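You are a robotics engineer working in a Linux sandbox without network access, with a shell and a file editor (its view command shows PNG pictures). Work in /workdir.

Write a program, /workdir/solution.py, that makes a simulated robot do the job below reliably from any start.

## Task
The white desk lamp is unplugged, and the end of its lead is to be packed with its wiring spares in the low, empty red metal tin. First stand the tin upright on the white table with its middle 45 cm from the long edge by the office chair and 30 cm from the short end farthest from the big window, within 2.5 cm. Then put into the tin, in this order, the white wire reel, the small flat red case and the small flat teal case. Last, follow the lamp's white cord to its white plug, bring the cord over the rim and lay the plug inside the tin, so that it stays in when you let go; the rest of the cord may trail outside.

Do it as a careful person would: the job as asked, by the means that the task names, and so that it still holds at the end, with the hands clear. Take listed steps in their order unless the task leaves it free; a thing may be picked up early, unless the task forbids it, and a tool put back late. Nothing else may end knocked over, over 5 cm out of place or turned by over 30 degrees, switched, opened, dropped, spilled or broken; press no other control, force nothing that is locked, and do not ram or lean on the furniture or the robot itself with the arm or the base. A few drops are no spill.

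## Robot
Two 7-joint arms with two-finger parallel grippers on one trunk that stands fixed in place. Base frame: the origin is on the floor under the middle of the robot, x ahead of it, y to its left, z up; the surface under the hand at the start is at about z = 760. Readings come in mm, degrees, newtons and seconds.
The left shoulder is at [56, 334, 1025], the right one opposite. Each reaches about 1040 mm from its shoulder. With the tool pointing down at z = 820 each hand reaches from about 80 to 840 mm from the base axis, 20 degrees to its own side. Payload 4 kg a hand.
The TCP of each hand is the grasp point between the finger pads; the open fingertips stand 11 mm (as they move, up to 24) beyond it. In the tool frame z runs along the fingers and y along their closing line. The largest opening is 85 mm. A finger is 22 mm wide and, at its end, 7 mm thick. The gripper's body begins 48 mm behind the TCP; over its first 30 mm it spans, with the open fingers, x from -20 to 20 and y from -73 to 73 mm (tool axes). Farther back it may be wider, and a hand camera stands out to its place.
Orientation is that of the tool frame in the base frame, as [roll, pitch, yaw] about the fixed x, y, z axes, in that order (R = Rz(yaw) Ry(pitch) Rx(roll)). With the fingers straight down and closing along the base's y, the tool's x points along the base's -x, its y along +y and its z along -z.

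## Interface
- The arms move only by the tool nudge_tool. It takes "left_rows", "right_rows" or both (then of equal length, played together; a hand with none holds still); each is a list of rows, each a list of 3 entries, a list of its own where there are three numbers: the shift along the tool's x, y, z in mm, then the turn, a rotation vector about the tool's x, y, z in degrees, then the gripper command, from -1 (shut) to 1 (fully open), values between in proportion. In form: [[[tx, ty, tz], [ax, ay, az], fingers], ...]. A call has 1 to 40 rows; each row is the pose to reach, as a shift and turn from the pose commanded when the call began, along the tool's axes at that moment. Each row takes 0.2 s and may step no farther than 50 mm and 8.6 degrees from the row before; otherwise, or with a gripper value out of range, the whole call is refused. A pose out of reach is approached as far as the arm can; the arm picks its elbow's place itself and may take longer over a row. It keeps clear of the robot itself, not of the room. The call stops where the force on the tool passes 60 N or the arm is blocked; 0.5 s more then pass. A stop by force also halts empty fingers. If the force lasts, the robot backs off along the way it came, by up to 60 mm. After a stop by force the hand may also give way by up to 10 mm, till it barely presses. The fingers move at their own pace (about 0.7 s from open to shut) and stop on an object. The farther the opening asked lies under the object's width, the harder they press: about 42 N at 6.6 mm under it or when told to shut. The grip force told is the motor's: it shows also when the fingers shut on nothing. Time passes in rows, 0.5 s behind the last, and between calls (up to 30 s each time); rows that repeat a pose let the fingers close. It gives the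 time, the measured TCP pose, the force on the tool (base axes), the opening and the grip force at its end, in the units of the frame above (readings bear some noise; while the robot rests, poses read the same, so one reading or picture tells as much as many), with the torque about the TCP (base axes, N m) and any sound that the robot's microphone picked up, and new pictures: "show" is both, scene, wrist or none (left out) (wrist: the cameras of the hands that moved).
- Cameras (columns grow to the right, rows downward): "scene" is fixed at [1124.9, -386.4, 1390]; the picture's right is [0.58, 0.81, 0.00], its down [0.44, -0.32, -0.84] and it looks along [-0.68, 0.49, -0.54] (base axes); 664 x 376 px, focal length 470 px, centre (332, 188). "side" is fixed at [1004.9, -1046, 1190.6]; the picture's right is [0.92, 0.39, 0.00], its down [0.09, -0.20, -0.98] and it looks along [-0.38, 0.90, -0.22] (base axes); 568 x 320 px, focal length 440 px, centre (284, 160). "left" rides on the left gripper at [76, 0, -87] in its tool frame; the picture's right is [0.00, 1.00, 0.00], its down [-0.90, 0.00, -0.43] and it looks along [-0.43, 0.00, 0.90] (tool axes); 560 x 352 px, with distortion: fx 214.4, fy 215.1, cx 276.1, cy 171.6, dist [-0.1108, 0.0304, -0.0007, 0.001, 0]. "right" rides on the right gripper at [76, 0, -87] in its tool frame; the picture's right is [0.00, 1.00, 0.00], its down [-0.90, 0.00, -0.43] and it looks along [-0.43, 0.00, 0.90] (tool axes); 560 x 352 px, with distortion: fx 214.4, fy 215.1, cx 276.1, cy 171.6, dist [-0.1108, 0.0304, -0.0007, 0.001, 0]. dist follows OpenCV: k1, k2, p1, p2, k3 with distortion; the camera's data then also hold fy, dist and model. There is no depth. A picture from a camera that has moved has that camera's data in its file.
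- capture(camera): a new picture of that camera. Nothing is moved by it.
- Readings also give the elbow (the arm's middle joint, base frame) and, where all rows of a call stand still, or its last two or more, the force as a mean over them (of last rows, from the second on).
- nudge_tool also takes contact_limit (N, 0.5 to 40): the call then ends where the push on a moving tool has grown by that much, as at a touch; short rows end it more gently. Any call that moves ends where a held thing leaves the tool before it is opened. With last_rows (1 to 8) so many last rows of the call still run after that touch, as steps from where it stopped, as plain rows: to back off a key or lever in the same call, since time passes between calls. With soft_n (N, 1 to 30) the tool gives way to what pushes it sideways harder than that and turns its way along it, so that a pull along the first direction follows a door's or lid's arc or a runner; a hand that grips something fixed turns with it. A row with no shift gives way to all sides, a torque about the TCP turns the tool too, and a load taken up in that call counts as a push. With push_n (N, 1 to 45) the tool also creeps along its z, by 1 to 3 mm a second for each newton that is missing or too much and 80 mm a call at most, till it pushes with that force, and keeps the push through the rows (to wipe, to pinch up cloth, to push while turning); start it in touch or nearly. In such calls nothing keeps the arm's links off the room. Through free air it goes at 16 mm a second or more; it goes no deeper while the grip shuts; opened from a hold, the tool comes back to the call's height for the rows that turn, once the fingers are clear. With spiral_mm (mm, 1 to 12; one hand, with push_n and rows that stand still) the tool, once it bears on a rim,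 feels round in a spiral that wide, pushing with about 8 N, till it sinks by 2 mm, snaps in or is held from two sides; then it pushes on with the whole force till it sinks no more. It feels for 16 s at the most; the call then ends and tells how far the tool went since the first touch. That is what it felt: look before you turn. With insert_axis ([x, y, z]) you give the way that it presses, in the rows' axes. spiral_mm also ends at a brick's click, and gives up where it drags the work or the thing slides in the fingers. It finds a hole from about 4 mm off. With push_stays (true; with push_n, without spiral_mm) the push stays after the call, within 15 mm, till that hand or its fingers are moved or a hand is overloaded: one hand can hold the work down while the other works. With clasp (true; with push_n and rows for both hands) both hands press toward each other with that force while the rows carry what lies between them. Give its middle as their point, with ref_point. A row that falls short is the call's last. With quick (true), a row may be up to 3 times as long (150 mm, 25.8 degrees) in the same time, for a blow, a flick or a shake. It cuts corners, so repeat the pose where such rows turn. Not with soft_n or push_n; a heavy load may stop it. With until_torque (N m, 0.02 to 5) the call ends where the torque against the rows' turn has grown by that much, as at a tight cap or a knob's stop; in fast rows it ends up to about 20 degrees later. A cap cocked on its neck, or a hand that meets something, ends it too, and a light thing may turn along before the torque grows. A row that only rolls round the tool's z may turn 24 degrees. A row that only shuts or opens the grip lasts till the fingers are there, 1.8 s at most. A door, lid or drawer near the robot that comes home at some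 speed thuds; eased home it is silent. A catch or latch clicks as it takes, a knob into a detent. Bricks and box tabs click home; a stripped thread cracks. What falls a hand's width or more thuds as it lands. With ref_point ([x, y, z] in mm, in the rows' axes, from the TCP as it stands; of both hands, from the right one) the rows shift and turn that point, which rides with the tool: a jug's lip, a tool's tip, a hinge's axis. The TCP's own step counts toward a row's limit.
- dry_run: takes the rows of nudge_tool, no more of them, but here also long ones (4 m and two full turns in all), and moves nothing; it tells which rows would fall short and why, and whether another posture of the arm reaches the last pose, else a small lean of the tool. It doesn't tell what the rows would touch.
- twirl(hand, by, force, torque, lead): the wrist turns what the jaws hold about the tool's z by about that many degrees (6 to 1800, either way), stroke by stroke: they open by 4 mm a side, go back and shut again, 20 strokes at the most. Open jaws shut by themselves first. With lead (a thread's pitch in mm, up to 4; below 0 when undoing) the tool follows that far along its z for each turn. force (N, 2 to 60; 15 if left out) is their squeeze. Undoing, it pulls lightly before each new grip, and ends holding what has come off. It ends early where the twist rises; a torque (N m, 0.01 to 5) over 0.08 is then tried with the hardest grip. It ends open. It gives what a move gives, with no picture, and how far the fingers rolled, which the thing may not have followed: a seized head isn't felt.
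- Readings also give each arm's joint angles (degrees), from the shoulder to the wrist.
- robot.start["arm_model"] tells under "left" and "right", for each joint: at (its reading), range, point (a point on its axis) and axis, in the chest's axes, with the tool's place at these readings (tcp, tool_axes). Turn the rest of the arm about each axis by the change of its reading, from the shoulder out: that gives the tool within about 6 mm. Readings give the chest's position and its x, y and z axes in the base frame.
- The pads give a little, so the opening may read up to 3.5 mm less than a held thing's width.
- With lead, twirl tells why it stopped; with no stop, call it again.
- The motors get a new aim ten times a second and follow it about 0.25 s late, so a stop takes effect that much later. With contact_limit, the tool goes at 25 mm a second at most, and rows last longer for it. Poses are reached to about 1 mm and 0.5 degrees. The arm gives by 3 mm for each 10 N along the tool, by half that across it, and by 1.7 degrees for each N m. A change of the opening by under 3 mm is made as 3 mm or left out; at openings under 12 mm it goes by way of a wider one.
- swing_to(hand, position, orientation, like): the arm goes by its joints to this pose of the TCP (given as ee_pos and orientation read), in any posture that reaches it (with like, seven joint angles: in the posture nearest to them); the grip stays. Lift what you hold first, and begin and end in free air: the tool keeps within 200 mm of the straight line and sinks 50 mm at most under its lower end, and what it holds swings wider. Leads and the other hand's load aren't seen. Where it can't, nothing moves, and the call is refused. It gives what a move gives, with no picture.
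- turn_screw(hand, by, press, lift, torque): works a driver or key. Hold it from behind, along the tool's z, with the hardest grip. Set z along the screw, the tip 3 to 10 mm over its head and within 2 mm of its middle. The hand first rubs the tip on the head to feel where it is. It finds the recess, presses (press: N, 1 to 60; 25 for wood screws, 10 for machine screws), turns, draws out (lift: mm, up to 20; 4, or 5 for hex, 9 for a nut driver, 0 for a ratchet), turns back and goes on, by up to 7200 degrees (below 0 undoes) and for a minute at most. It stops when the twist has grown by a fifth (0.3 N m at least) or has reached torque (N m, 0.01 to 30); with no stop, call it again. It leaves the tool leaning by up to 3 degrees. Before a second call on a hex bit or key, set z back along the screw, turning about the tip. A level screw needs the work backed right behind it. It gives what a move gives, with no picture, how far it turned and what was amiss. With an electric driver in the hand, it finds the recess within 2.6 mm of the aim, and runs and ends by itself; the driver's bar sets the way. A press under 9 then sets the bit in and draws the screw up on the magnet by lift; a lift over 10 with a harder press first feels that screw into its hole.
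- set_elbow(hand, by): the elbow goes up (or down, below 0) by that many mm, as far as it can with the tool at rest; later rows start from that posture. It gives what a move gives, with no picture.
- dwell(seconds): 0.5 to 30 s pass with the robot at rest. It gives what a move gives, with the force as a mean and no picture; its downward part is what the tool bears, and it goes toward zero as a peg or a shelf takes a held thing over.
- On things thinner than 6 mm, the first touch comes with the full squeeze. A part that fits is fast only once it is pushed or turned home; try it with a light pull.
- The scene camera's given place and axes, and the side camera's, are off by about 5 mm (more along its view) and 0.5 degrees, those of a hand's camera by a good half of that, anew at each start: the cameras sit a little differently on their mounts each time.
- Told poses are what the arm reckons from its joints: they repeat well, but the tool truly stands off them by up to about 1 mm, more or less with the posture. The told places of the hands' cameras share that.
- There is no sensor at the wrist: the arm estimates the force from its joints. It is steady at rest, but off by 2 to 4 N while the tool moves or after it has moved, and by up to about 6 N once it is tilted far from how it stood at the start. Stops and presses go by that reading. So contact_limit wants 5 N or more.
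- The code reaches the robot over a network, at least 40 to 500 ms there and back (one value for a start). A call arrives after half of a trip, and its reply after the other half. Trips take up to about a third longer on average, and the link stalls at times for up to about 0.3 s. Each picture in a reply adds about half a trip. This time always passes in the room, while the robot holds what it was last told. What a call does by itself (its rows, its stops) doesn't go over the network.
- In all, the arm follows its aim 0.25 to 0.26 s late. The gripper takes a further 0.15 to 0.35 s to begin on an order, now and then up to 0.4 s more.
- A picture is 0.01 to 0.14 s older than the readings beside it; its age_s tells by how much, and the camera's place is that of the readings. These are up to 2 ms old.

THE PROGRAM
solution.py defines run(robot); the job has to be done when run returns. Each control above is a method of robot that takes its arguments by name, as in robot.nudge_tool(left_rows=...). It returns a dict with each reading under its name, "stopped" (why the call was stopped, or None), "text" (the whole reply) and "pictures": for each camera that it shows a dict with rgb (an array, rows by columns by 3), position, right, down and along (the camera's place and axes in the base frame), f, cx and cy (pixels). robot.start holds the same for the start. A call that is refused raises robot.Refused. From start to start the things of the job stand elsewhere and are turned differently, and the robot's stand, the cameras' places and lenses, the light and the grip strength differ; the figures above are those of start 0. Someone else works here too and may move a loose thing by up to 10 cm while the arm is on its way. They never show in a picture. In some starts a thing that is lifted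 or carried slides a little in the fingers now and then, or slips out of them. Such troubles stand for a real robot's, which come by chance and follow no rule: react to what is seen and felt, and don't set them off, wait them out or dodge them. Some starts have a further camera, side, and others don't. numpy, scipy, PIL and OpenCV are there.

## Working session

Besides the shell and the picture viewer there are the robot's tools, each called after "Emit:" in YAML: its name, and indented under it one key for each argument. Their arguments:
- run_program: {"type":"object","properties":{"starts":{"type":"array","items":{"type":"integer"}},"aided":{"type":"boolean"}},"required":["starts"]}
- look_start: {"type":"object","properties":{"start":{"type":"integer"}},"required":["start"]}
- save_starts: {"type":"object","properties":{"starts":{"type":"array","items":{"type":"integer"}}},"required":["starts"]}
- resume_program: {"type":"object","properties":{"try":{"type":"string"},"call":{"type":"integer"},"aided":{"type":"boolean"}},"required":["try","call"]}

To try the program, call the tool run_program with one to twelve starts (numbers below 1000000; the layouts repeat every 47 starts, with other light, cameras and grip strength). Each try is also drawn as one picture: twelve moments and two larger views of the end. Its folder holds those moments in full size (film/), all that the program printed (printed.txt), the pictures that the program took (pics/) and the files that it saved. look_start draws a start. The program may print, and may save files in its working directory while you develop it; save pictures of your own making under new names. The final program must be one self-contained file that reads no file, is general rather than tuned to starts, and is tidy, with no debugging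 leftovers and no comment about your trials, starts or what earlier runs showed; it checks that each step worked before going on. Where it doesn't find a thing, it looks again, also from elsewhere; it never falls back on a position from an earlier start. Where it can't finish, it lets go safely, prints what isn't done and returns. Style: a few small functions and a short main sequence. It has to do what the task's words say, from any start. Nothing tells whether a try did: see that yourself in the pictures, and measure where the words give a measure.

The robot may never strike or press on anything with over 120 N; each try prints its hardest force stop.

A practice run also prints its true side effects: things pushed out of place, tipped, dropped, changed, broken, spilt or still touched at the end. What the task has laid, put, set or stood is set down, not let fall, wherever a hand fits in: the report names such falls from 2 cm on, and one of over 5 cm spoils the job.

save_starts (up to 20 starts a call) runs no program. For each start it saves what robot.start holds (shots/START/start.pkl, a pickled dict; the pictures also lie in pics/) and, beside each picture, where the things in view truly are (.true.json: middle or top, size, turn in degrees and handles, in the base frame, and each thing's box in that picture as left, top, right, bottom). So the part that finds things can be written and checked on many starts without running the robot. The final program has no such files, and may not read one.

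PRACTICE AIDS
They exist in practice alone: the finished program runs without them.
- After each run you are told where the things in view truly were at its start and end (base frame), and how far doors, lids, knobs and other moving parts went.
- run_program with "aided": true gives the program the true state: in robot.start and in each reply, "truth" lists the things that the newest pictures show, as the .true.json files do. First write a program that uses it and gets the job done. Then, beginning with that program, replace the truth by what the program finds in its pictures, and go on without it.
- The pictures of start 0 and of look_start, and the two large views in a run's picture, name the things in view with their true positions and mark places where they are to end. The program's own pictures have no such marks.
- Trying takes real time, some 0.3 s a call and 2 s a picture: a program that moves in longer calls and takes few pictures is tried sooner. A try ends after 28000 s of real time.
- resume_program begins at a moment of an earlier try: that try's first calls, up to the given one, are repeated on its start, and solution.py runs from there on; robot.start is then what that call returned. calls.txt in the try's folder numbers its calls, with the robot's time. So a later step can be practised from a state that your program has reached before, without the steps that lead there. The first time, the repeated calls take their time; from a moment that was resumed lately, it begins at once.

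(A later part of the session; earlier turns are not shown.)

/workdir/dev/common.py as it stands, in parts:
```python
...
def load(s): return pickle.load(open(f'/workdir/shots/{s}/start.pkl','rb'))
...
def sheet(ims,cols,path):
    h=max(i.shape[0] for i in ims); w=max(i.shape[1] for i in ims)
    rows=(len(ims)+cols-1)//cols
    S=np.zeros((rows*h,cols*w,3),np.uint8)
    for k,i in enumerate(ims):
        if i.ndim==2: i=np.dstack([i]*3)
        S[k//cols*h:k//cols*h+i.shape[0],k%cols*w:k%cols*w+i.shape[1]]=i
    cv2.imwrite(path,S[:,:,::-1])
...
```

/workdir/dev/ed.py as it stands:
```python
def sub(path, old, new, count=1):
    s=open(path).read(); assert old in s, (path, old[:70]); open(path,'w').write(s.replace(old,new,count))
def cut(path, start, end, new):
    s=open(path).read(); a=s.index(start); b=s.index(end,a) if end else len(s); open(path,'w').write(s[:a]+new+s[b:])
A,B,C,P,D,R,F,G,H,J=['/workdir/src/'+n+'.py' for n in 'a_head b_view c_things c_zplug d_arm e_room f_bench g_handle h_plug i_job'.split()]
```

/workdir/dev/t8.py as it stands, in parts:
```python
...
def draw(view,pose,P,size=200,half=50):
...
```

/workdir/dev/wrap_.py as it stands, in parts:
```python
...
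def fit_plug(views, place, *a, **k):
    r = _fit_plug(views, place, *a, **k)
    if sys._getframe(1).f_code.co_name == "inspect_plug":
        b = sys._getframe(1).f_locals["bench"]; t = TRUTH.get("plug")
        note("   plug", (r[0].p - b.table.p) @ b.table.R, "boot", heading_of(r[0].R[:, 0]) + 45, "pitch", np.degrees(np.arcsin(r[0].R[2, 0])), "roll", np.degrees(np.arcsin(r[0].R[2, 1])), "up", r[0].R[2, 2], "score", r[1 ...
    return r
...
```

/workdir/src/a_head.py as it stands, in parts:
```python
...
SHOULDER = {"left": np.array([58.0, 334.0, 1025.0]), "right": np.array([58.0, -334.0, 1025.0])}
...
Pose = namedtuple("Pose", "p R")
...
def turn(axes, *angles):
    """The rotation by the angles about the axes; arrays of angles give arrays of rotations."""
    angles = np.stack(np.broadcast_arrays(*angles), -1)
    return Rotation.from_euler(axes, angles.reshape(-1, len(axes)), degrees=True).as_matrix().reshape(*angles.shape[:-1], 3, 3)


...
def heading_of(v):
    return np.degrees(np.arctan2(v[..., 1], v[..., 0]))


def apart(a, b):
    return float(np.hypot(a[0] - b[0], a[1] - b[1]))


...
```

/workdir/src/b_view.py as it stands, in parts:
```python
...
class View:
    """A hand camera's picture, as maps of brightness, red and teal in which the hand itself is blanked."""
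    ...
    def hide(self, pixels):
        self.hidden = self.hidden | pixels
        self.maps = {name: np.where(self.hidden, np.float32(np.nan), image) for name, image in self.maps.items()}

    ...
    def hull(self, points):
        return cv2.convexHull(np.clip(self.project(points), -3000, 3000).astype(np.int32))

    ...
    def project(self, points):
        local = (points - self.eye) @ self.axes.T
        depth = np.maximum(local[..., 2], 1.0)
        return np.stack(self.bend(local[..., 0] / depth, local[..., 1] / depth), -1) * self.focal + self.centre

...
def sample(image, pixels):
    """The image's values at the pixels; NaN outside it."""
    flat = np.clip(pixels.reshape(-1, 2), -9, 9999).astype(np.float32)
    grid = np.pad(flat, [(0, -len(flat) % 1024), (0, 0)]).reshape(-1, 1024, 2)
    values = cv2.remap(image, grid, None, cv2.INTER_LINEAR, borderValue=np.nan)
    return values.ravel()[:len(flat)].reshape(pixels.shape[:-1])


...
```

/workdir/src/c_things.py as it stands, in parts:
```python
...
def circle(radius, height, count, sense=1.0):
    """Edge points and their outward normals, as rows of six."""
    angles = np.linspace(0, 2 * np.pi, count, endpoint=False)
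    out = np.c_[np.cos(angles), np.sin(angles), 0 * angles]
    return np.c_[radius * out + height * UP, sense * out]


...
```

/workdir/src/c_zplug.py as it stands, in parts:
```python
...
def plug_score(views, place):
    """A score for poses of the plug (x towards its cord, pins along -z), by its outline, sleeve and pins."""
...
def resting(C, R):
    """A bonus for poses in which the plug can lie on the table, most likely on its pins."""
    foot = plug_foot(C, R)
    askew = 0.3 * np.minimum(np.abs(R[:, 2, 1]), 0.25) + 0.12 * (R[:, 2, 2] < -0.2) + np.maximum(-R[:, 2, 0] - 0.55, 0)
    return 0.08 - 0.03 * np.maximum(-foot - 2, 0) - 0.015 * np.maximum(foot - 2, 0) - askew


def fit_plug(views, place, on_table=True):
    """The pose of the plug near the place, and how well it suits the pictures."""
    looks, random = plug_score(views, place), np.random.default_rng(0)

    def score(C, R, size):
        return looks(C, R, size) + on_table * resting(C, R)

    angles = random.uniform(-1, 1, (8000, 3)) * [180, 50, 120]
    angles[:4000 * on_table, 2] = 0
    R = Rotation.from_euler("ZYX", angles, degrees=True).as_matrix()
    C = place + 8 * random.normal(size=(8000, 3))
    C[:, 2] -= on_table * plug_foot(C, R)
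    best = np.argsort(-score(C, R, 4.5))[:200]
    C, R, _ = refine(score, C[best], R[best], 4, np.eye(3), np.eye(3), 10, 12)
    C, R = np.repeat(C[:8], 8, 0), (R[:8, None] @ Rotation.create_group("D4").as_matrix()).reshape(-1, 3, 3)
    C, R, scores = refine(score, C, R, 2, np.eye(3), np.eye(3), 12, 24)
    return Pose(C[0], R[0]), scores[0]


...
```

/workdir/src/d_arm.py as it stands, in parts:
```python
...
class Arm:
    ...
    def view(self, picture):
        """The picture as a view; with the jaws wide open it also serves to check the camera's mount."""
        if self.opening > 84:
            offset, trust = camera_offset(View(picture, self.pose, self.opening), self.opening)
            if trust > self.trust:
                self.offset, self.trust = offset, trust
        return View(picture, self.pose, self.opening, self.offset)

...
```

```bash
cd /workdir/dev; cat > t30.py <<'E'
from pd import *
from multiprocessing import Pool
from copy import copy
S.note=lambda *a:None
D=pickle.load(open('intin.pkl','rb'))
def mkview(p,off):
    A=np.array([p['right'],p['down'],p['along']]); B=np.array([[0,1,0],[-.9026,0,-.4305],[-.4305,0,.9026]]); R=A.T@B
    return S.View(p,S.Pose(np.array(p['position'])-R@S.CAMERA,R),85,off)
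def near_wall(view,tin,up):
    """pixels of the tin's outside and its rim"""
    whole=np.zeros(view.hidden.shape,np.uint8)
    ring=tin+S.circle(47,60,48)[:,:3]; near=((ring-tin)@(view.eye-tin))/np.linalg.norm((view.eye-tin)[:2])/47
    rim=tin+S.circle(49,60,48)[:,:3]; foot=tin+S.circle(43,0,48)[:,:3]
    cv2.fillConvexPoly(whole,view.hull(np.r_[rim,foot]),1); cv2.fillConvexPoly(whole,view.hull(tin+S.circle(47-up,60,48)[:,:3]),0)
    return whole>0
def one(a):
    (run,n,pics,off,T),mode=a
    views=[mkview(p,off) for p in pics]; tin=np.r_[T['scrap tin']['centre'][:2],760.]
    Rt=S.turn('z',S.heading_of(tin-S.SHOULDER['left'])-35)
    if mode>=1:
        for v in views: v.hide(near_wall(v,tin,mode-1))
    fits=[S.fit_plug(views,tin+Rt@place,on_table=False) for place in [(-22,0,52),(-10,0,70),(20,0,70)]]
    pose,score=max(fits,key=lambda f:f[1]); t=T['desk lamp plug']
    e=pose.p-9.5*pose.R[:,2]-t['centre']
    return pose,score,e,np.degrees(np.arccos(pose.R[2,2])),t['tilt'],[draw(v,pose,pose.p,150,55) for v in views[:3]]
if __name__=='__main__':
    modes=eval(sys.argv[1]); res={}
    with Pool(4) as P:
        for m in modes: res[m]=P.map(one,[(d,m) for d in D])
    for i,d in enumerate(D):
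        print(i,d[0],d[1],'tilt',res[modes[0]][i][4],' | '.join(f"s{r[1]:.2f} z{r[0].p[2]-760:.0f} e{np.round(r[2]).astype(int).tolist()} t{r[3]:.0f}" for r in (res[m][i] for m in modes)))
    sheet([lab(im,i) for i,r in enumerate(res[modes[-1]]) for im in r[5]],9,'../tmp/a.png')
E
time python t30.py '[0,2]'
```

```text
Traceback (most recent call last):
  File "/workdir/dev/t30.py", line 29, in <module>
    for m in modes: res[m]=P.map(one,[(d,m) for d in D])
                           ~~~~~^^^^^^^^^^^^^^^^^^^^^^^^
multiprocessing.pool.MaybeEncodingError: Error sending result: '[(Pose(p=array([740.9,  99.6, 827.3]), R=array([[-0.3, -0.9,  0.1],
       [ 0.9, -0.2,  0.3],
       [-0.3,  0.2,  0.9]])), np.float64(2.441795383332849), array([-0.1, -1.7,  8.4]), np.float64(21.441129218616595), 16, [array([[[156, 153, 149],
        [156, 156, 153],
        [154, 154, 149],
        ...,
        [180, 181, 180],
        [180, 181, 183],
        [176, 180, 180]],

       [[156, 156, 151],
        [156, 158, 154],
        [151, 151, 149],
        ...,
        [171, 176, 175],
        [173, 176, 178],
        [178, 178, 178]],

       [[156, 158, 149],
        [154, 158, 151],
        [151, 151, 146],
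        ...,
        [168, 175, 173],
        [171, 175, 176],
        [176, 178, 181]],

       ...,

       [[ 59,  59,  64],
        [ 57,  57,  64],
        [  1,   3,   6],
        ...,
        [168, 171, 170],
        [171, 173, 170],
        [175, 176, 171]],

       [[ 66,  68,  74],
        [ 32,  30,  37],
        [  0,   0,   0],
        ...,
        [168, 173, 168],
        [171, 173, 170],
        [173, 175, 170]],

       [[ 57,  62,  66],
        [  0,   0,   0],
        [  0,   0,   0],
        ...,
        [170, 175, 171],
        [170, 171, 170],
        [168, 171, 168]]], shape=(150, 150, 3), dtype=uint8), array([[[168, 166, 159],
        [166, 163, 163],
        [161, 161, 158],
        ...,
        [164, 163, 153],
        [161, 159, 154],
        [163, 163, 159]],

       [[176, 173, 166],
        [168, 166, 164],
        [159, 161, 159],
        ...,
        [168, 168, 159],
        [161, 163, 156],
        [161, 158, 158]],

       [[171, 168, 163],
        [168, 168, 163],
        [159, 163, 158],
        ...,
        [171, 168, 163],
        [166, 163, 159],
        [163, 159, 158]],

       ...,

       [[  0,   0,   0],
        [  0,   0,   0],
        [  0,   0,   0],
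        ...,
        [ 62,  61,  59],
        [ 69,  64,  68],
        [ 79,  76,  79]],

       [[  0,   0,   0],
        [  0,   0,   0],
        [  0,   0,   0],
        ...,
        [ 68,  68,  64],
        [ 76,  73,  73],
        [ 85,  81,  83]],

       [[  0,   0,   0],
        [  0,   0,   0],
        [  0,   0,   0],
        ...,
        [ 73,  73,  73],
        [ 76,  79,  79],
        [ 85,  85,  86]]], shape=(150, 150, 3), dtype=uint8), array([[[202, 205, 202],
        [200, 202, 200],
        [202, 202, 204],
        ...,
        [198, 200, 197],
        [200, 202, 198],
        [192, 198, 195]],

       [[202, 205, 204],
        [200, 202, 200],
        [200, 197, 198],
        ...,
        [198, 198, 195],
        [193, 198, 193],
        [192, 197, 193]],

       [[198, 200, 198],
        [198, 197, 197],
        [195, 193, 193],
        ...,
        [197, 197, 193],
        [195, 195, 193],
        [193, 197, 193]],

       ...,

       [[113, 115, 108],
        [115, 117, 108],
        [113, 110, 107],
        ...,
        [147, 154, 153],
        [151, 154, 156],
        [156, 158, 158]],

       [[119, 119, 117],
        [115, 117, 112],
        [113, 115, 110],
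        ...,
        [147, 153, 154],
        [147, 151, 153],
        [154, 156, 156]],

       [[119, 120, 120],
        [115, 117, 113],
        [115, 117, 112],
        ...,
        [154, 158, 158],
        [153, 158, 154],
        [159, 161, 159]]], shape=(150, 150, 3), dtype=uint8)]), (Pose(p=array([772.5,  58. , 819.9]), R=array([[-0.7, -0.6, -0.4],
       [-0.6,  0.8, -0.3],
       [ 0.5,  0. , -0.9]])), np.float64(2.402793886512329), array([ 6.2,  5.6, 23.3]), np.float64(151.37451413963365), 15, [array([[[164, 158, 151],
        [161, 159, 154],
        [161, 159, 151],
        ...,
        [190, 190, 188],
        [195, 195, 193],
        [198, 197, 195]],

       [[163, 159, 149],
        [161, 159, 151],
        [159, 159, 153],
        ...,
        [190, 187, 185],
        [198, 195, 195],
        [204, 200, 200]],

       [[158, 158, 147],
        [161, 161, 151],
        [161, 164, 158],
        ...,
        [192, 188, 185],
        [200, 197, 195],
        [204, 200, 197]],

       ...,

       [[146, 141, 136],
        [146, 142, 139],
        [151, 147, 141],
        ...,
        [188, 187, 183],
        [185, 181, 178],
        [193, 188, 187]],

       [[149, 142, 139],
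        [151, 146, 141],
        [151, 147, 139],
        ...,
        [193, 190, 187],
        [188, 183, 181],
        [193, 187, 185]],

       [[147, 144, 137],
        [151, 147, 139],
        [149, 149, 139],
        ...,
        [193, 192, 187],
        [188, 183, 181],
        [192, 188, 185]]], shape=(150, 150, 3), dtype=uint8), array([[[168, 163, 154],
        [164, 159, 153],
        [170, 164, 156],
        ...,
        [175, 168, 163],
        [171, 163, 163],
        [176, 166, 168]],

       [[171, 166, 156],
        [166, 161, 154],
        [170, 161, 153],
        ...,
        [173, 168, 163],
        [170, 164, 161],
        [176, 168, 166]],

       [[171, 164, 156],
        [170, 164, 156],
        [168, 161, 153],
        ...,
        [173, 175, 166],
        [175, 173, 164],
        [180, 173, 170]],

       ...,

       [[  0,   0,   0],
        [  0,   0,   0],
        [  0,   0,   0],
        ...,
        [105, 103,  98],
        [108, 105, 103],
        [107, 103, 103]],

       [[  0,   0,   0],
        [  0,   0,   0],
        [  0,   0,   0],
        ...,
        [102,  98,  95],
        [107, 105, 100],
        [107, 108, 103]],

       [[  0,   0,   0],
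        [  0,   0,   0],
        [  0,   0,   0],
        ...,
        [103, 103,  98],
        [110, 108, 103],
        [112, 108, 107]]], shape=(150, 150, 3), dtype=uint8), array([[[215, 207, 204],
        [221, 212, 214],
        [227, 219, 219],
        ...,
        [215, 214, 210],
        [221, 215, 209],
        [221, 215, 210]],

       [[217, 210, 209],
        [221, 214, 214],
        [222, 217, 215],
        ...,
        [219, 215, 212],
        [219, 214, 209],
        [209, 209, 205]],

       [[215, 210, 210],
        [215, 214, 212],
        [210, 212, 209],
        ...,
        [219, 212, 209],
        [214, 210, 204],
        [207, 205, 204]],

       ...,

       [[139, 136, 130],
        [141, 136, 130],
        [139, 132, 132],
        ...,
        [185, 181, 178],
        [187, 183, 176],
        [183, 180, 176]],

       [[137, 132, 130],
        [137, 132, 130],
        [136, 130, 132],
        ...,
        [185, 180, 180],
        [193, 188, 185],
        [192, 183, 185]],

       [[142, 137, 137],
        [142, 137, 134],
        [141, 134, 130],
        ...,
        [181, 178, 175],
        [190, 188, 183],
        [195, 187, 185]]], shape=(150, 150, 3), dtype=uint8)])]'. Reason: 'PicklingError("Can't pickle <class 'S.Pose'>: import of module 'S' failed")'

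real	0m31.235s
user	0m57.211s
sys	0m1.531s
```

View /workdir/tmp/a.png

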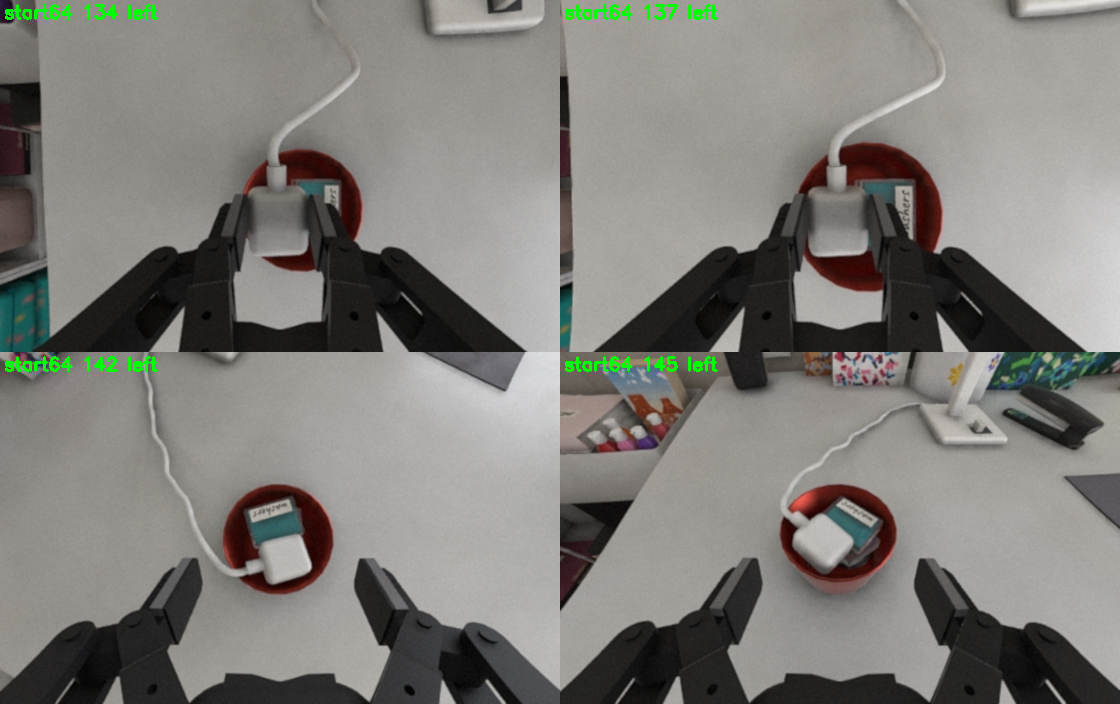

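```bash
cd /workdir/dev; sed -i 's/^S.note=lambda \*a:None/S.note=lambda *a:None; sys.modules["S"]=S/' t30.py; sed -i 's/^\(S=build.*\)$/\1; import sys; sys.modules["S"]=S/' data.py; time python t30.py '[0,2]' 2>&1 | tail -30 | cut -c1-150
```

```text
0 008_start0 148 tilt 17 s2.61 z68 e[1, 1, 3] t21 | s2.60 z69 e[2, 1, 4] t20
1 008_start2 148 tilt 3 s2.21 z54 e[-71, -137, 40] t136 | s2.20 z60 e[-71, -128, 46] t138
2 008_start4 151 tilt 18 s2.63 z68 e[-5, 7, 5] t33 | s2.54 z64 e[4, -1, 2] t41
3 008_start5 144 tilt 2 s2.53 z70 e[-5, -3, 7] t23 | s2.51 z67 e[-1, -4, 4] t4
4 008_start6 180 tilt 2 s2.59 z68 e[-2, -1, 22] t160 | s2.59 z64 e[2, 4, -1] t15
5 008_start8 209 tilt 102 s3.07 z50 e[0, 0, 0] t107 | s3.08 z50 e[0, -1, 0] t107
6 009_start1 157 tilt 16 s2.44 z67 e[0, -2, 8] t21 | s2.16 z65 e[7, 1, 7] t32
7 009_start12 171 tilt 15 s2.40 z60 e[6, 6, 23] t151 | s2.42 z63 e[4, 4, 27] t160
8 010_start10 139 tilt 19 s2.24 z73 e[2, 0, 1] t18 | s2.15 z74 e[0, -2, 2] t20
9 010_start13 198 tilt 13 s2.64 z54 e[-6, -5, 16] t132 | s2.64 z53 e[-6, -4, 16] t132
10 010_start18 171 tilt 13 s2.64 z58 e[-3, 1, 5] t22 | s2.59 z57 e[-2, 2, 4] t27
11 010_start3 164 tilt 51 s2.74 z68 e[1, -1, 3] t52 | s2.64 z67 e[1, -1, 2] t48
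12 010_start7 141 tilt 13 s2.53 z56 e[1, -2, 2] t14 | s2.52 z57 e[1, -3, 2] t15
13 010_start8 185 tilt 41 s2.41 z53 e[-2, 0, -2] t36 | s2.38 z54 e[-2, 0, -2] t36
14 010_start9 188 tilt 16 s2.50 z70 e[-1, 0, 1] t18 | s2.34 z70 e[-1, 0, 1] t18
15 013_start50 159 tilt 34 s2.25 z59 e[-1, -2, 1] t27 | s2.24 z59 e[-1, -2, 1] t27
16 013_start56 187 tilt 10 s2.64 z56 e[0, 0, 0] t18 | s2.63 z56 e[-1, 1, 0] t23
17 013_start57 137 tilt 42 s2.41 z78 e[4, 0, 2] t43 | s2.21 z75 e[3, -1, -2] t36
18 013_start57 150 tilt 42 s2.49 z78 e[3, 1, 1] t40 | s1.98 z73 e[0, -7, -4] t28
19 013_start57 182 tilt 13 s2.59 z70 e[3, 1, 2] t18 | s2.55 z70 e[3, 2, 2] t24
20 013_start58 174 tilt 13 s2.62 z59 e[-2, 3, 6] t40 | s2.59 z57 e[0, -2, 2] t11
21 013_start61 167 tilt 86 s2.52 z66 e[-1, -2, 8] t78 | s2.45 z65 e[-1, -2, 7] t78
22 013_start62 173 tilt 8 s2.67 z62 e[5, 3, 2] t31 | s2.63 z63 e[-1, -3, 2] t17
23 013_start63 121 tilt 13 s2.63 z62 e[-7, 4, 23] t137 | s2.59 z66 e[0, -9, 14] t49
24 013_start64 145 tilt 15 s2.61 z58 e[-4, -2, 3] t37 | s2.58 z57 e[-3, -2, 2] t38
real	0m57.600s
user	1m49.634s
sys	0m3.438s
```

View /workdir/tmp/a.png

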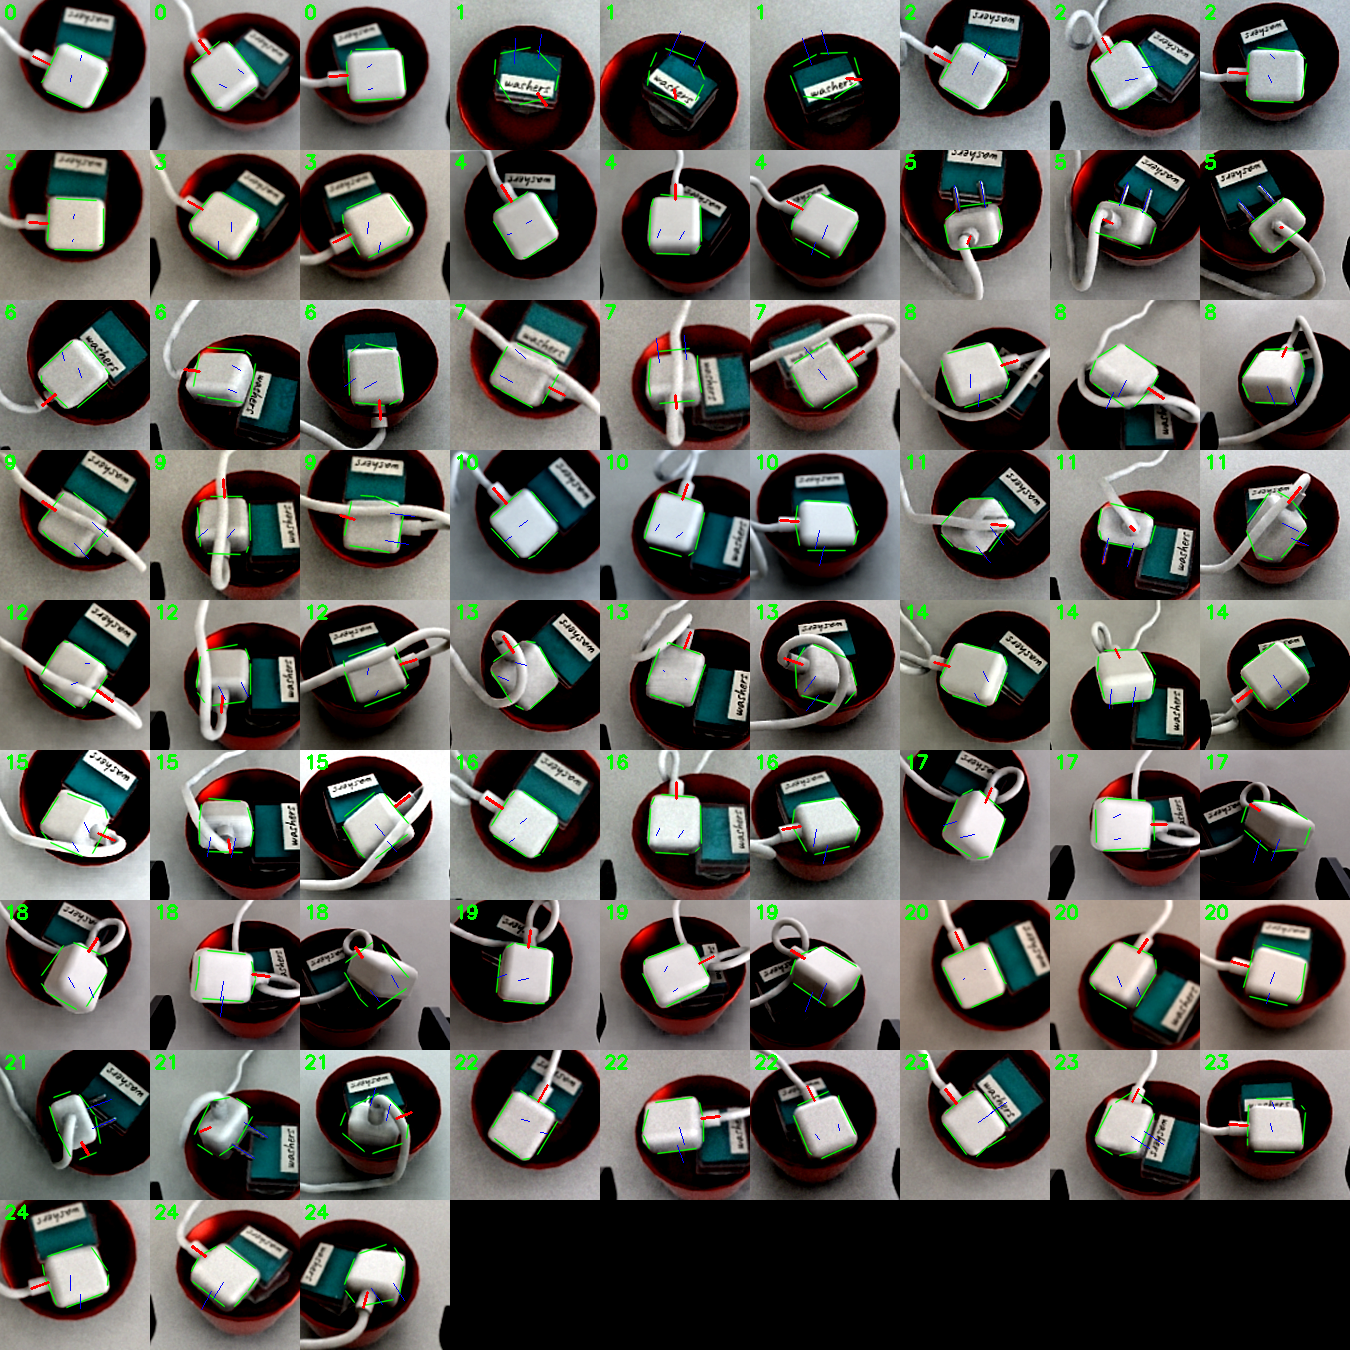

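```bash
cd /workdir/dev; python - <<'E'
from ed import *
sub(P,'''def fit_plug(views, place, on_table=True):
    """The pose of the plug near the place, and how well it suits the pictures."""
    looks, random = plug_score(views, place), np.random.default_rng(0)

    def score(C, R, size):
        return looks(C, R, size) + on_table * resting(C, R)
''','''def fit_plug(views, place, bonus=resting):
    """The pose of the plug near the place, and how well it suits the pictures."""
    looks, random, on_table = plug_score(views, place), np.random.default_rng(0), bonus is resting

    def score(C, R, size):
        return looks(C, R, size) + bonus(C, R)
''')
E
cat > t30.py <<'E'
from pd import *
from multiprocessing import Pool
from copy import copy
from itertools import product
S.note=lambda *a:None
D=pickle.load(open('intin.pkl','rb'))
def mkview(p,off):
    A=np.array([p['right'],p['down'],p['along']]); B=np.array([[0,1,0],[-.9026,0,-.4305],[-.4305,0,.9026]]); R=A.T@B
    return S.View(p,S.Pose(np.array(p['position'])-R@S.CAMERA,R),85,off)
def whites(view,tin,gain,floor):
    level=np.nanmedian(S.sample(view.maps['grey'],view.project(tin+S.circle(75,0,40)[:,:3])))
    view=copy(view); view.grey=np.float32(gain*np.clip(np.exp(view.grey-level),floor,1.3)); view.maps={'grey':view.grey}; view.hide(view.hidden); return view
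inner=np.array(list(product((-12,0,12),(-10,0,10),[0])),float)
def one(a):
    (run,n,pics,off,T),(gain,floor,fill,down)=a
    views=[mkview(p,off) for p in pics]; tin=np.r_[T['scrap tin']['centre'][:2],760.]
    Rt=S.turn('z',S.heading_of(tin-S.SHOULDER['left'])-35)
    views=[whites(v,tin,gain,floor) for v in views]
    def filled(C,R):
        P=C[:,None]+inner@R.transpose(0,2,1)
        return np.mean([np.clip((np.nan_to_num(S.sample(v.grey,v.project(P)))/gain-floor)/0.15,0,1).mean(1) for v in views],0)
    def bonus(C,R): return fill*(filled(C,R)-1)+down*R[:,2,2]
    fits=[S.fit_plug(views,tin+Rt@place,bonus) for place in [(-22,0,52),(-10,0,70),(20,0,70)]]
    pose,score=max(fits,key=lambda f:f[1]); t=T['desk lamp plug']
    e=pose.p-9.5*pose.R[:,2]-t['centre']
    return pose,score,e,np.degrees(np.arccos(pose.R[2,2])),t['tilt'],[draw(v,pose,pose.p,150,55) for v in views[:3]],filled(pose.p[None],pose.R[None])[0]
if __name__=='__main__':
    modes=eval(sys.argv[1]); res={}
    with Pool(4) as P:
        for m in modes: res[m]=P.map(one,[(d,m) for d in D])
    for i,d in enumerate(D):
        print(i,'tilt',res[modes[0]][i][4],' | '.join(f"s{r[1]:.2f} f{r[6]:.2f} z{r[0].p[2]-760:.0f} e{np.linalg.norm(r[2][:2]):.0f},{r[2][2]:.0f} t{r[3]:.0f}" for r in (res[m][i] for m in modes)))
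    sheet([lab(im,i) for i,r in enumerate(res[modes[-1]]) for im in r[5]],9,'../tmp/a.png')
E
time python t30.py '[(.3,.3,1,.1),(.15,.3,1,.1),(.3,.2,1,.1)]' 2>&1 | tail -30 | cut -c1-150
```

```text
0 tilt 17 s2.15 f1.00 z68 e1,3 t20 | s1.50 f1.00 z68 e0,3 t18 | s2.11 f1.00 z68 e4,3 t6
1 tilt 3 s0.85 f1.00 z47 e149,23 t67 | s0.48 f1.00 z51 e155,23 t46 | s0.94 f1.00 z48 e150,23 t64
2 tilt 18 s2.24 f1.00 z66 e1,2 t17 | s1.59 f1.00 z66 e2,2 t18 | s2.20 f1.00 z68 e1,4 t30
3 tilt 2 s1.93 f1.00 z69 e5,6 t7 | s1.33 f1.00 z69 e5,5 t5 | s1.93 f1.00 z69 e5,5 t2
4 tilt 2 s1.99 f1.00 z65 e3,0 t12 | s1.39 f1.00 z66 e1,1 t9 | s2.02 f1.00 z66 e2,1 t12
5 tilt 102 s1.95 f1.00 z51 e1,-0 t101 | s1.27 f1.00 z51 e1,-1 t100 | s2.01 f1.00 z50 e1,-1 t100
6 tilt 16 s1.60 f1.00 z66 e4,7 t11 | s1.10 f1.00 z67 e4,8 t10 | s1.63 f1.00 z67 e4,7 t11
7 tilt 15 s1.52 f1.00 z63 e3,8 t9 | s1.02 f1.00 z62 e3,8 t8 | s1.56 f1.00 z63 e3,9 t7
8 tilt 19 s1.66 f1.00 z73 e1,1 t19 | s1.13 f1.00 z73 e2,1 t18 | s1.65 f1.00 z73 e1,2 t19
9 tilt 13 s1.80 f1.00 z54 e2,1 t13 | s1.25 f1.00 z53 e2,0 t15 | s1.85 f1.00 z54 e2,0 t15
10 tilt 13 s1.95 f1.00 z58 e1,4 t14 | s1.35 f1.00 z58 e1,4 t13 | s2.00 f1.00 z58 e1,4 t14
11 tilt 51 s1.71 f1.00 z66 e1,1 t49 | s1.13 f1.00 z66 e1,1 t49 | s1.81 f1.00 z66 e1,0 t48
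12 tilt 13 s1.76 f1.00 z55 e1,1 t11 | s1.20 f1.00 z55 e1,1 t12 | s1.81 f1.00 z55 e1,1 t10
13 tilt 41 s1.55 f1.00 z54 e0,-1 t39 | s1.04 f1.00 z55 e1,-1 t38 | s1.59 f1.00 z54 e0,-1 t38
14 tilt 16 s1.91 f1.00 z70 e0,1 t14 | s1.34 f1.00 z71 e0,1 t13 | s1.94 f1.00 z70 e1,1 t12
15 tilt 34 s1.35 f1.00 z60 e3,2 t34 | s0.88 f1.00 z60 e3,1 t17 | s1.37 f1.00 z61 e2,3 t34
16 tilt 10 s2.02 f1.00 z58 e1,2 t10 | s1.42 f1.00 z57 e2,1 t7 | s2.08 f1.00 z57 e1,1 t13
17 tilt 42 s1.76 f1.00 z78 e3,2 t43 | s1.20 f1.00 z78 e3,2 t44 | s1.76 f1.00 z78 e3,2 t43
18 tilt 42 s1.77 f1.00 z78 e3,2 t43 | s1.18 f1.00 z78 e3,2 t43 | s1.79 f1.00 z78 e3,2 t43
19 tilt 13 s1.97 f1.00 z70 e3,1 t15 | s1.37 f1.00 z70 e2,2 t15 | s2.00 f1.00 z70 e2,2 t13
20 tilt 13 s1.93 f1.00 z60 e6,6 t30 | s1.31 f1.00 z61 e7,7 t30 | s1.95 f1.00 z57 e2,2 t14
21 tilt 86 s1.36 f1.00 z59 e2,1 t81 | s0.96 f1.00 z60 e1,2 t82 | s1.61 f1.00 z60 e0,3 t84
22 tilt 8 s2.07 f1.00 z63 e2,1 t8 | s1.44 f1.00 z62 e2,1 t9 | s2.09 f1.00 z62 e2,1 t9
23 tilt 13 s1.85 f1.00 z60 e1,5 t7 | s1.28 f1.00 z60 e1,5 t7 | s1.91 f1.00 z61 e1,5 t10
24 tilt 15 s2.00 f1.00 z56 e1,0 t17 | s1.40 f1.00 z56 e1,0 t16 | s2.05 f1.00 z57 e1,0 t17
real	1m33.880s
user	2m55.178s
sys	0m3.586s
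```

```bash
cd /workdir/dev; python - <<'E'
s=open('t30.py').read()
s=s.replace("(gain,floor,fill,down)=a","(gain,floor,fill,down,up)=a").replace("    def filled","""    plain=[copy(v) for v in views]
    if up is not None:
        for v in views:
            whole=np.zeros(v.hidden.shape,np.uint8)
            cv2.fillConvexPoly(whole,v.hull(tin+np.r_[S.circle(50,60,48),S.circle(43,0,48)][:,:3]),1); cv2.fillConvexPoly(whole,v.hull(tin+S.circle(47-up,60,48)[:,:3]),0)
            v.hide((whole>0)&(cv2.erode(v.grey,None)<gain*.4))
    def filled""").replace("mean(1) for v in views],0)","mean(1) for v in plain],0)").replace("z{r[0].p[2]-760:.0f}","r{S.apart(r[0].p,d[4]['scrap tin']['centre']):.0f} z{r[0].p[2]-760:.0f}")
open('t30.py','w').write(s)
E
time python t30.py '[(.3,.2,1,.1,None),(.3,.2,1,.1,1),(.3,.2,0,.1,None)]' 2>&1 | tail -30 | cut -c1-150
```

```text
0 tilt 17 s2.11 f1.00 r22 z68 e4,3 t6 | s2.17 f1.00 r22 z68 e2,3 t19 | s2.16 f1.00 r22 z68 e2,3 t21
1 tilt 3 s0.94 f1.00 r4 z48 e150,23 t64 | s0.94 f1.00 r17 z53 e146,26 t48 | s0.93 f1.00 r19 z51 e155,23 t46
2 tilt 18 s2.20 f1.00 r24 z68 e1,4 t30 | s2.13 f1.00 r24 z66 e1,2 t18 | s2.20 f1.00 r24 z68 e1,4 t30
3 tilt 2 s1.93 f1.00 r23 z69 e5,5 t2 | s1.93 f1.00 r23 z68 e5,5 t7 | s1.95 f1.00 r23 z70 e5,6 t6
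4 tilt 2 s2.02 f1.00 r13 z66 e2,1 t12 | s2.02 f1.00 r13 z66 e1,1 t7 | s2.02 f1.00 r13 z66 e1,2 t11
5 tilt 102 s2.01 f1.00 r26 z50 e1,-1 t100 | s2.01 f1.00 r27 z52 e1,0 t100 | s2.00 f1.00 r27 z52 e1,1 t101
6 tilt 16 s1.63 f1.00 r21 z67 e4,7 t11 | s1.56 f1.00 r20 z67 e4,7 t14 | s1.64 f1.00 r21 z67 e4,7 t11
7 tilt 15 s1.56 f1.00 r22 z63 e3,9 t7 | s1.52 f1.00 r21 z62 e1,8 t20 | s1.55 f1.00 r22 z62 e3,8 t10
8 tilt 19 s1.65 f1.00 r22 z73 e1,2 t19 | s1.55 f1.00 r22 z73 e1,1 t18 | s1.65 f1.00 r22 z74 e1,2 t20
9 tilt 13 s1.85 f1.00 r22 z54 e2,0 t15 | s1.85 f1.00 r21 z53 e2,0 t14 | s1.84 f1.00 r21 z54 e2,1 t14
10 tilt 13 s2.00 f1.00 r20 z58 e1,4 t14 | s2.00 f1.00 r20 z58 e1,4 t13 | s2.00 f1.00 r20 z58 e1,4 t14
11 tilt 51 s1.81 f1.00 r19 z66 e1,0 t48 | s1.80 f1.00 r19 z66 e1,0 t48 | s1.81 f1.00 r19 z66 e1,0 t48
12 tilt 13 s1.81 f1.00 r22 z55 e1,1 t10 | s1.78 f1.00 r21 z55 e2,1 t15 | s1.81 f1.00 r22 z55 e1,1 t10
13 tilt 41 s1.59 f1.00 r21 z54 e0,-1 t38 | s1.60 f1.00 r21 z54 e1,-1 t39 | s1.59 f1.00 r21 z54 e0,-1 t39
14 tilt 16 s1.94 f1.00 r21 z70 e1,1 t12 | s1.77 f1.00 r21 z70 e0,1 t14 | s1.95 f1.00 r21 z70 e1,1 t13
15 tilt 34 s1.37 f1.00 r20 z61 e2,3 t34 | s1.38 f1.00 r20 z60 e2,2 t33 | s1.36 f1.00 r19 z62 e1,4 t31
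16 tilt 10 s2.08 f1.00 r19 z57 e1,1 t13 | s2.08 f1.00 r20 z57 e1,1 t8 | s2.07 f1.00 r20 z58 e1,2 t17
17 tilt 42 s1.76 f1.00 r27 z78 e3,2 t43 | s1.74 f1.00 r27 z77 e3,1 t44 | s1.79 f1.00 r27 z78 e3,2 t42
18 tilt 42 s1.79 f1.00 r27 z78 e3,2 t43 | s1.75 f1.00 r27 z78 e3,2 t44 | s1.80 f1.00 r27 z78 e3,2 t43
19 tilt 13 s2.00 f1.00 r18 z70 e2,2 t13 | s1.97 f1.00 r18 z69 e3,1 t17 | s2.00 f1.00 r18 z70 e2,1 t12
20 tilt 13 s1.95 f1.00 r21 z57 e2,2 t14 | s1.94 f1.00 r21 z57 e2,2 t15 | s1.96 f1.00 r21 z60 e7,6 t29
21 tilt 86 s1.61 f1.00 r25 z60 e0,3 t84 | s1.53 f1.00 r25 z60 e1,2 t82 | s1.61 f1.00 r25 z60 e0,3 t84
22 tilt 8 s2.09 f1.00 r22 z62 e2,1 t9 | s2.03 f1.00 r22 z62 e2,1 t9 | s2.09 f1.00 r22 z62 e2,1 t8
23 tilt 13 s1.91 f1.00 r21 z61 e1,5 t10 | s1.90 f1.00 r21 z60 e2,5 t11 | s1.90 f1.00 r21 z60 e1,5 t15
24 tilt 15 s2.05 f1.00 r21 z57 e1,0 t17 | s2.03 f1.00 r21 z57 e1,1 t18 | s2.04 f1.00 r21 z57 e1,0 t15
real	1m31.985s
user	2m57.206s
sys	0m3.804s
```

```bash
cd /workdir/dev; python - <<'E'
s=open('t30.py').read()
s=s.replace("np.clip(np.exp(view.grey-level),floor,1.3)","np.clip(np.exp(view.grey-level-KK*np.maximum(np.nan_to_num(view.maps['teal'])-0.1,0)),floor,1.3)").replace("    views=[whites","    global KK; KK=up; up=None\n    views=[whites")
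open('t30.py','w').write(s)
E
time python t30.py '[(.3,.2,0,.1,3),(.3,.2,1,.1,3)]' 2>&1 | tail -30 | cut -c1-150 | sed -n '1,3p;7,9p;14,16p;21,25p'
```

```text
0 tilt 17 s2.24 f1.00 r22 z67 e2,2 t20 | s2.24 f1.00 r22 z67 e2,2 t19
1 tilt 3 s1.06 f0.84 r4 z43 e149,18 t70 | s0.95 f1.00 r3 z54 e150,29 t64
2 tilt 18 s2.32 f1.00 r24 z66 e2,2 t19 | s2.32 f1.00 r24 z66 e1,2 t18
6 tilt 16 s1.65 f1.00 r21 z66 e4,7 t10 | s1.66 f1.00 r21 z67 e4,7 t11
7 tilt 15 s1.56 f1.00 r22 z63 e3,8 t8 | s1.56 f1.00 r22 z63 e3,8 t8
8 tilt 19 s1.70 f1.00 r22 z73 e1,1 t19 | s1.70 f1.00 r22 z73 e2,1 t17
13 tilt 41 s1.63 f1.00 r21 z54 e0,-1 t39 | s1.63 f1.00 r21 z54 e1,-1 t38
14 tilt 16 s1.96 f1.00 r21 z70 e1,1 t13 | s1.97 f1.00 r21 z70 e0,1 t15
15 tilt 34 s1.40 f1.00 r20 z60 e3,2 t34 | s1.40 f1.00 r19 z61 e1,2 t30
20 tilt 13 s1.98 f1.00 r21 z57 e2,2 t15 | s2.01 f1.00 r21 z60 e6,6 t29
21 tilt 86 s1.67 f1.00 r25 z60 e1,3 t83 | s1.65 f1.00 r25 z59 e1,2 t83
22 tilt 8 s2.12 f1.00 r22 z62 e1,1 t9 | s2.12 f1.00 r22 z62 e2,1 t9
23 tilt 13 s1.93 f1.00 r21 z61 e2,5 t7 | s1.92 f1.00 r21 z61 e2,5 t6
24 tilt 15 s2.11 f1.00 r21 z57 e1,1 t16 | s2.11 f1.00 r21 z57 e1,1 t17
real	1m1.199s
user	1m57.805s
sys	0m2.073s
```

```bash
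cd /workdir/dev; sed -i 's/product((-12,0,12),(-10,0,10),\[0\])/product((-13,0,13),(-11,0,11),(-5,7))/' t30.py
time python t30.py '[(.3,.2,1,.1,0),(.3,.2,1,.1,3)]' 2>&1 | tail -30 | cut -c1-150 | sed -n '1,3p;7,9p;14,16p;21,25p'
```

```text
0 tilt 17 s2.11 f1.00 r23 z69 e4,4 t3 | s2.24 f1.00 r22 z68 e2,3 t19
1 tilt 3 s0.95 f1.00 r20 z49 e156,21 t44 | s1.04 f1.00 r4 z45 e149,21 t70
2 tilt 18 s2.26 f1.00 r24 z66 e2,2 t18 | s2.26 f1.00 r24 z66 e1,2 t19
6 tilt 16 s1.63 f1.00 r21 z66 e4,7 t11 | s1.65 f1.00 r21 z66 e5,7 t13
7 tilt 15 s1.55 f1.00 r22 z62 e3,8 t9 | s1.56 f1.00 r22 z64 e4,9 t7
8 tilt 19 s1.68 f1.00 r22 z73 e1,1 t19 | s1.72 f1.00 r22 z73 e1,1 t19
13 tilt 41 s1.59 f1.00 r21 z54 e0,-1 t39 | s1.63 f1.00 r21 z54 e1,-1 t38
14 tilt 16 s1.95 f1.00 r21 z70 e1,1 t13 | s1.96 f1.00 r21 z70 e1,1 t10
15 tilt 34 s1.36 f1.00 r19 z61 e1,3 t30 | s1.40 f1.00 r20 z59 e3,2 t35
20 tilt 13 s1.95 f1.00 r21 z57 e3,2 t16 | s1.98 f1.00 r21 z57 e3,2 t16
21 tilt 86 s1.62 f1.00 r25 z60 e1,3 t83 | s1.66 f1.00 r25 z60 e1,3 t83
22 tilt 8 s2.09 f1.00 r22 z62 e2,1 t9 | s2.12 f1.00 r22 z62 e2,1 t9
23 tilt 13 s1.93 f1.00 r21 z60 e1,5 t7 | s1.93 f1.00 r21 z61 e2,5 t7
24 tilt 15 s2.04 f1.00 r21 z56 e1,0 t15 | s2.11 f1.00 r21 z57 e1,1 t17
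real	1m2.710s
user	1m58.114s
sys	0m2.906s
```

```bash
cd /workdir/dev; cat > t31.py <<'E'
from t30 import *
import t30
ims=[]
for i in (1,15):
    run,n,pics,off,T=D[i]; tin=np.r_[T['scrap tin']['centre'][:2],760.]; t30.KK=3
    for p in pics:
        v=mkview(p,off); w=whites(v,tin,.3,.2); q=v.project(tin+[0,0,55]).astype(int)
        c=lambda im:cv2.resize(im[q[1]-70:q[1]+70,q[0]-70:q[0]+70],(210,210))
        ims+=[c(p['rgb']),c(np.uint8(w.grey/.39*255))]
sheet(ims,6,'../tmp/a.png')
E
python t31.py
```

```text
(no output)
```

View /workdir/tmp/a.png

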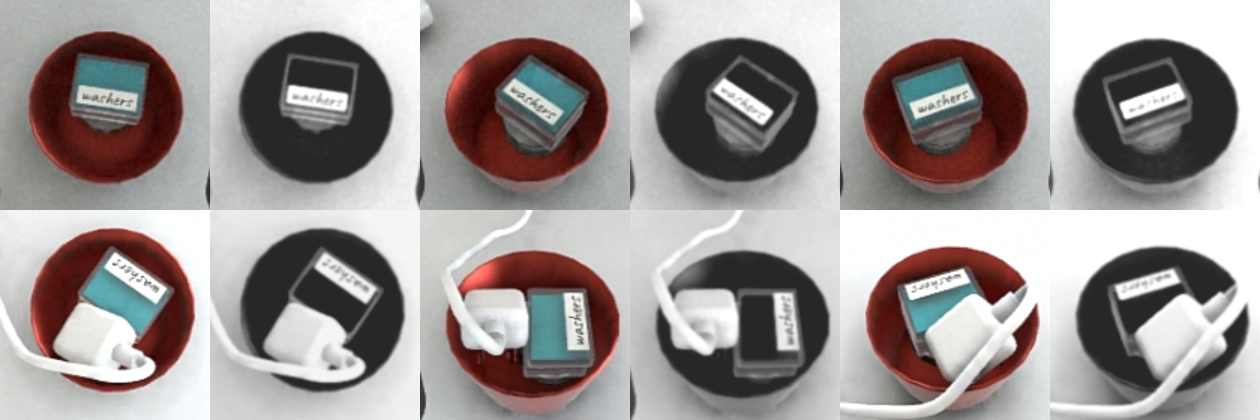

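```bash
cd /workdir/dev; sed -i 's|/gain-floor)/0.15,0,1)|/gain-0.5)/0.2,0,1)|' t30.py
time python t30.py '[(.3,.2,1,.1,0),(.3,.2,1,.1,3)]' 2>&1 | tail -30 | cut -c1-150 | sed -n '1,25p'
```

```text
0 tilt 17 s2.17 f1.00 r22 z68 e2,3 t19 | s2.18 f1.00 r22 z68 e2,3 t19
1 tilt 3 s0.76 f0.87 r4 z43 e149,18 t68 | s0.89 f0.87 r3 z47 e149,23 t69
2 tilt 18 s2.24 f1.00 r24 z66 e1,2 t15 | s2.32 f1.00 r24 z66 e2,2 t17
3 tilt 2 s1.95 f1.00 r23 z70 e5,6 t6 | s2.01 f1.00 r23 z70 e5,6 t6
4 tilt 2 s2.02 f1.00 r14 z66 e4,2 t11 | s2.05 f1.00 r13 z66 e1,1 t9
5 tilt 102 s2.01 f1.00 r27 z51 e1,-0 t99 | s2.04 f1.00 r27 z52 e1,1 t100
6 tilt 16 s1.60 f1.00 r21 z66 e2,8 t25 | s1.65 f1.00 r21 z66 e4,6 t11
7 tilt 15 s1.56 f1.00 r22 z63 e3,8 t8 | s1.56 f1.00 r22 z63 e3,8 t9
8 tilt 19 s1.68 f1.00 r22 z73 e2,1 t20 | s1.69 f1.00 r23 z73 e2,1 t19
9 tilt 13 s1.85 f1.00 r21 z53 e2,0 t15 | s1.91 f1.00 r21 z53 e2,-0 t15
10 tilt 13 s1.99 f1.00 r20 z58 e1,3 t11 | s2.05 f1.00 r20 z58 e1,4 t13
11 tilt 51 s1.81 f1.00 r19 z66 e1,0 t48 | s1.86 f1.00 r19 z66 e1,1 t48
12 tilt 13 s1.81 f1.00 r22 z55 e1,1 t11 | s1.87 f1.00 r22 z55 e1,1 t11
13 tilt 41 s1.59 f1.00 r21 z54 e1,-1 t38 | s1.62 f1.00 r21 z54 e1,-1 t38
14 tilt 16 s1.95 f1.00 r21 z70 e1,1 t13 | s1.97 f1.00 r21 z70 e1,1 t13
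15 tilt 34 s1.37 f1.00 r20 z61 e2,3 t34 | s1.36 f1.00 r21 z64 e5,6 t30
16 tilt 10 s2.08 f1.00 r19 z57 e1,1 t8 | s2.12 f1.00 r20 z58 e1,2 t16
17 tilt 42 s1.80 f1.00 r27 z77 e3,1 t42 | s1.82 f1.00 r27 z77 e3,1 t42
18 tilt 42 s1.77 f1.00 r27 z78 e3,2 t43 | s1.82 f1.00 r27 z78 e3,2 t42
19 tilt 13 s2.00 f1.00 r17 z70 e2,2 t12 | s2.01 f1.00 r18 z70 e2,2 t13
20 tilt 13 s1.95 f1.00 r21 z59 e5,5 t26 | s1.99 f1.00 r21 z60 e4,6 t32
21 tilt 86 s1.56 f0.94 r25 z60 e1,3 t83 | s1.61 f0.94 r25 z60 e1,3 t83
22 tilt 8 s2.09 f1.00 r22 z62 e1,1 t9 | s2.12 f1.00 r22 z62 e2,1 t8
23 tilt 13 s1.91 f1.00 r21 z61 e2,5 t12 | s1.92 f1.00 r21 z60 e2,5 t10
24 tilt 15 s2.04 f0.99 r21 z57 e1,1 t18 | s2.10 f0.99 r21 z57 e1,1 t15
real	1m4.091s
user	2m1.575s
sys	0m3.303s
```

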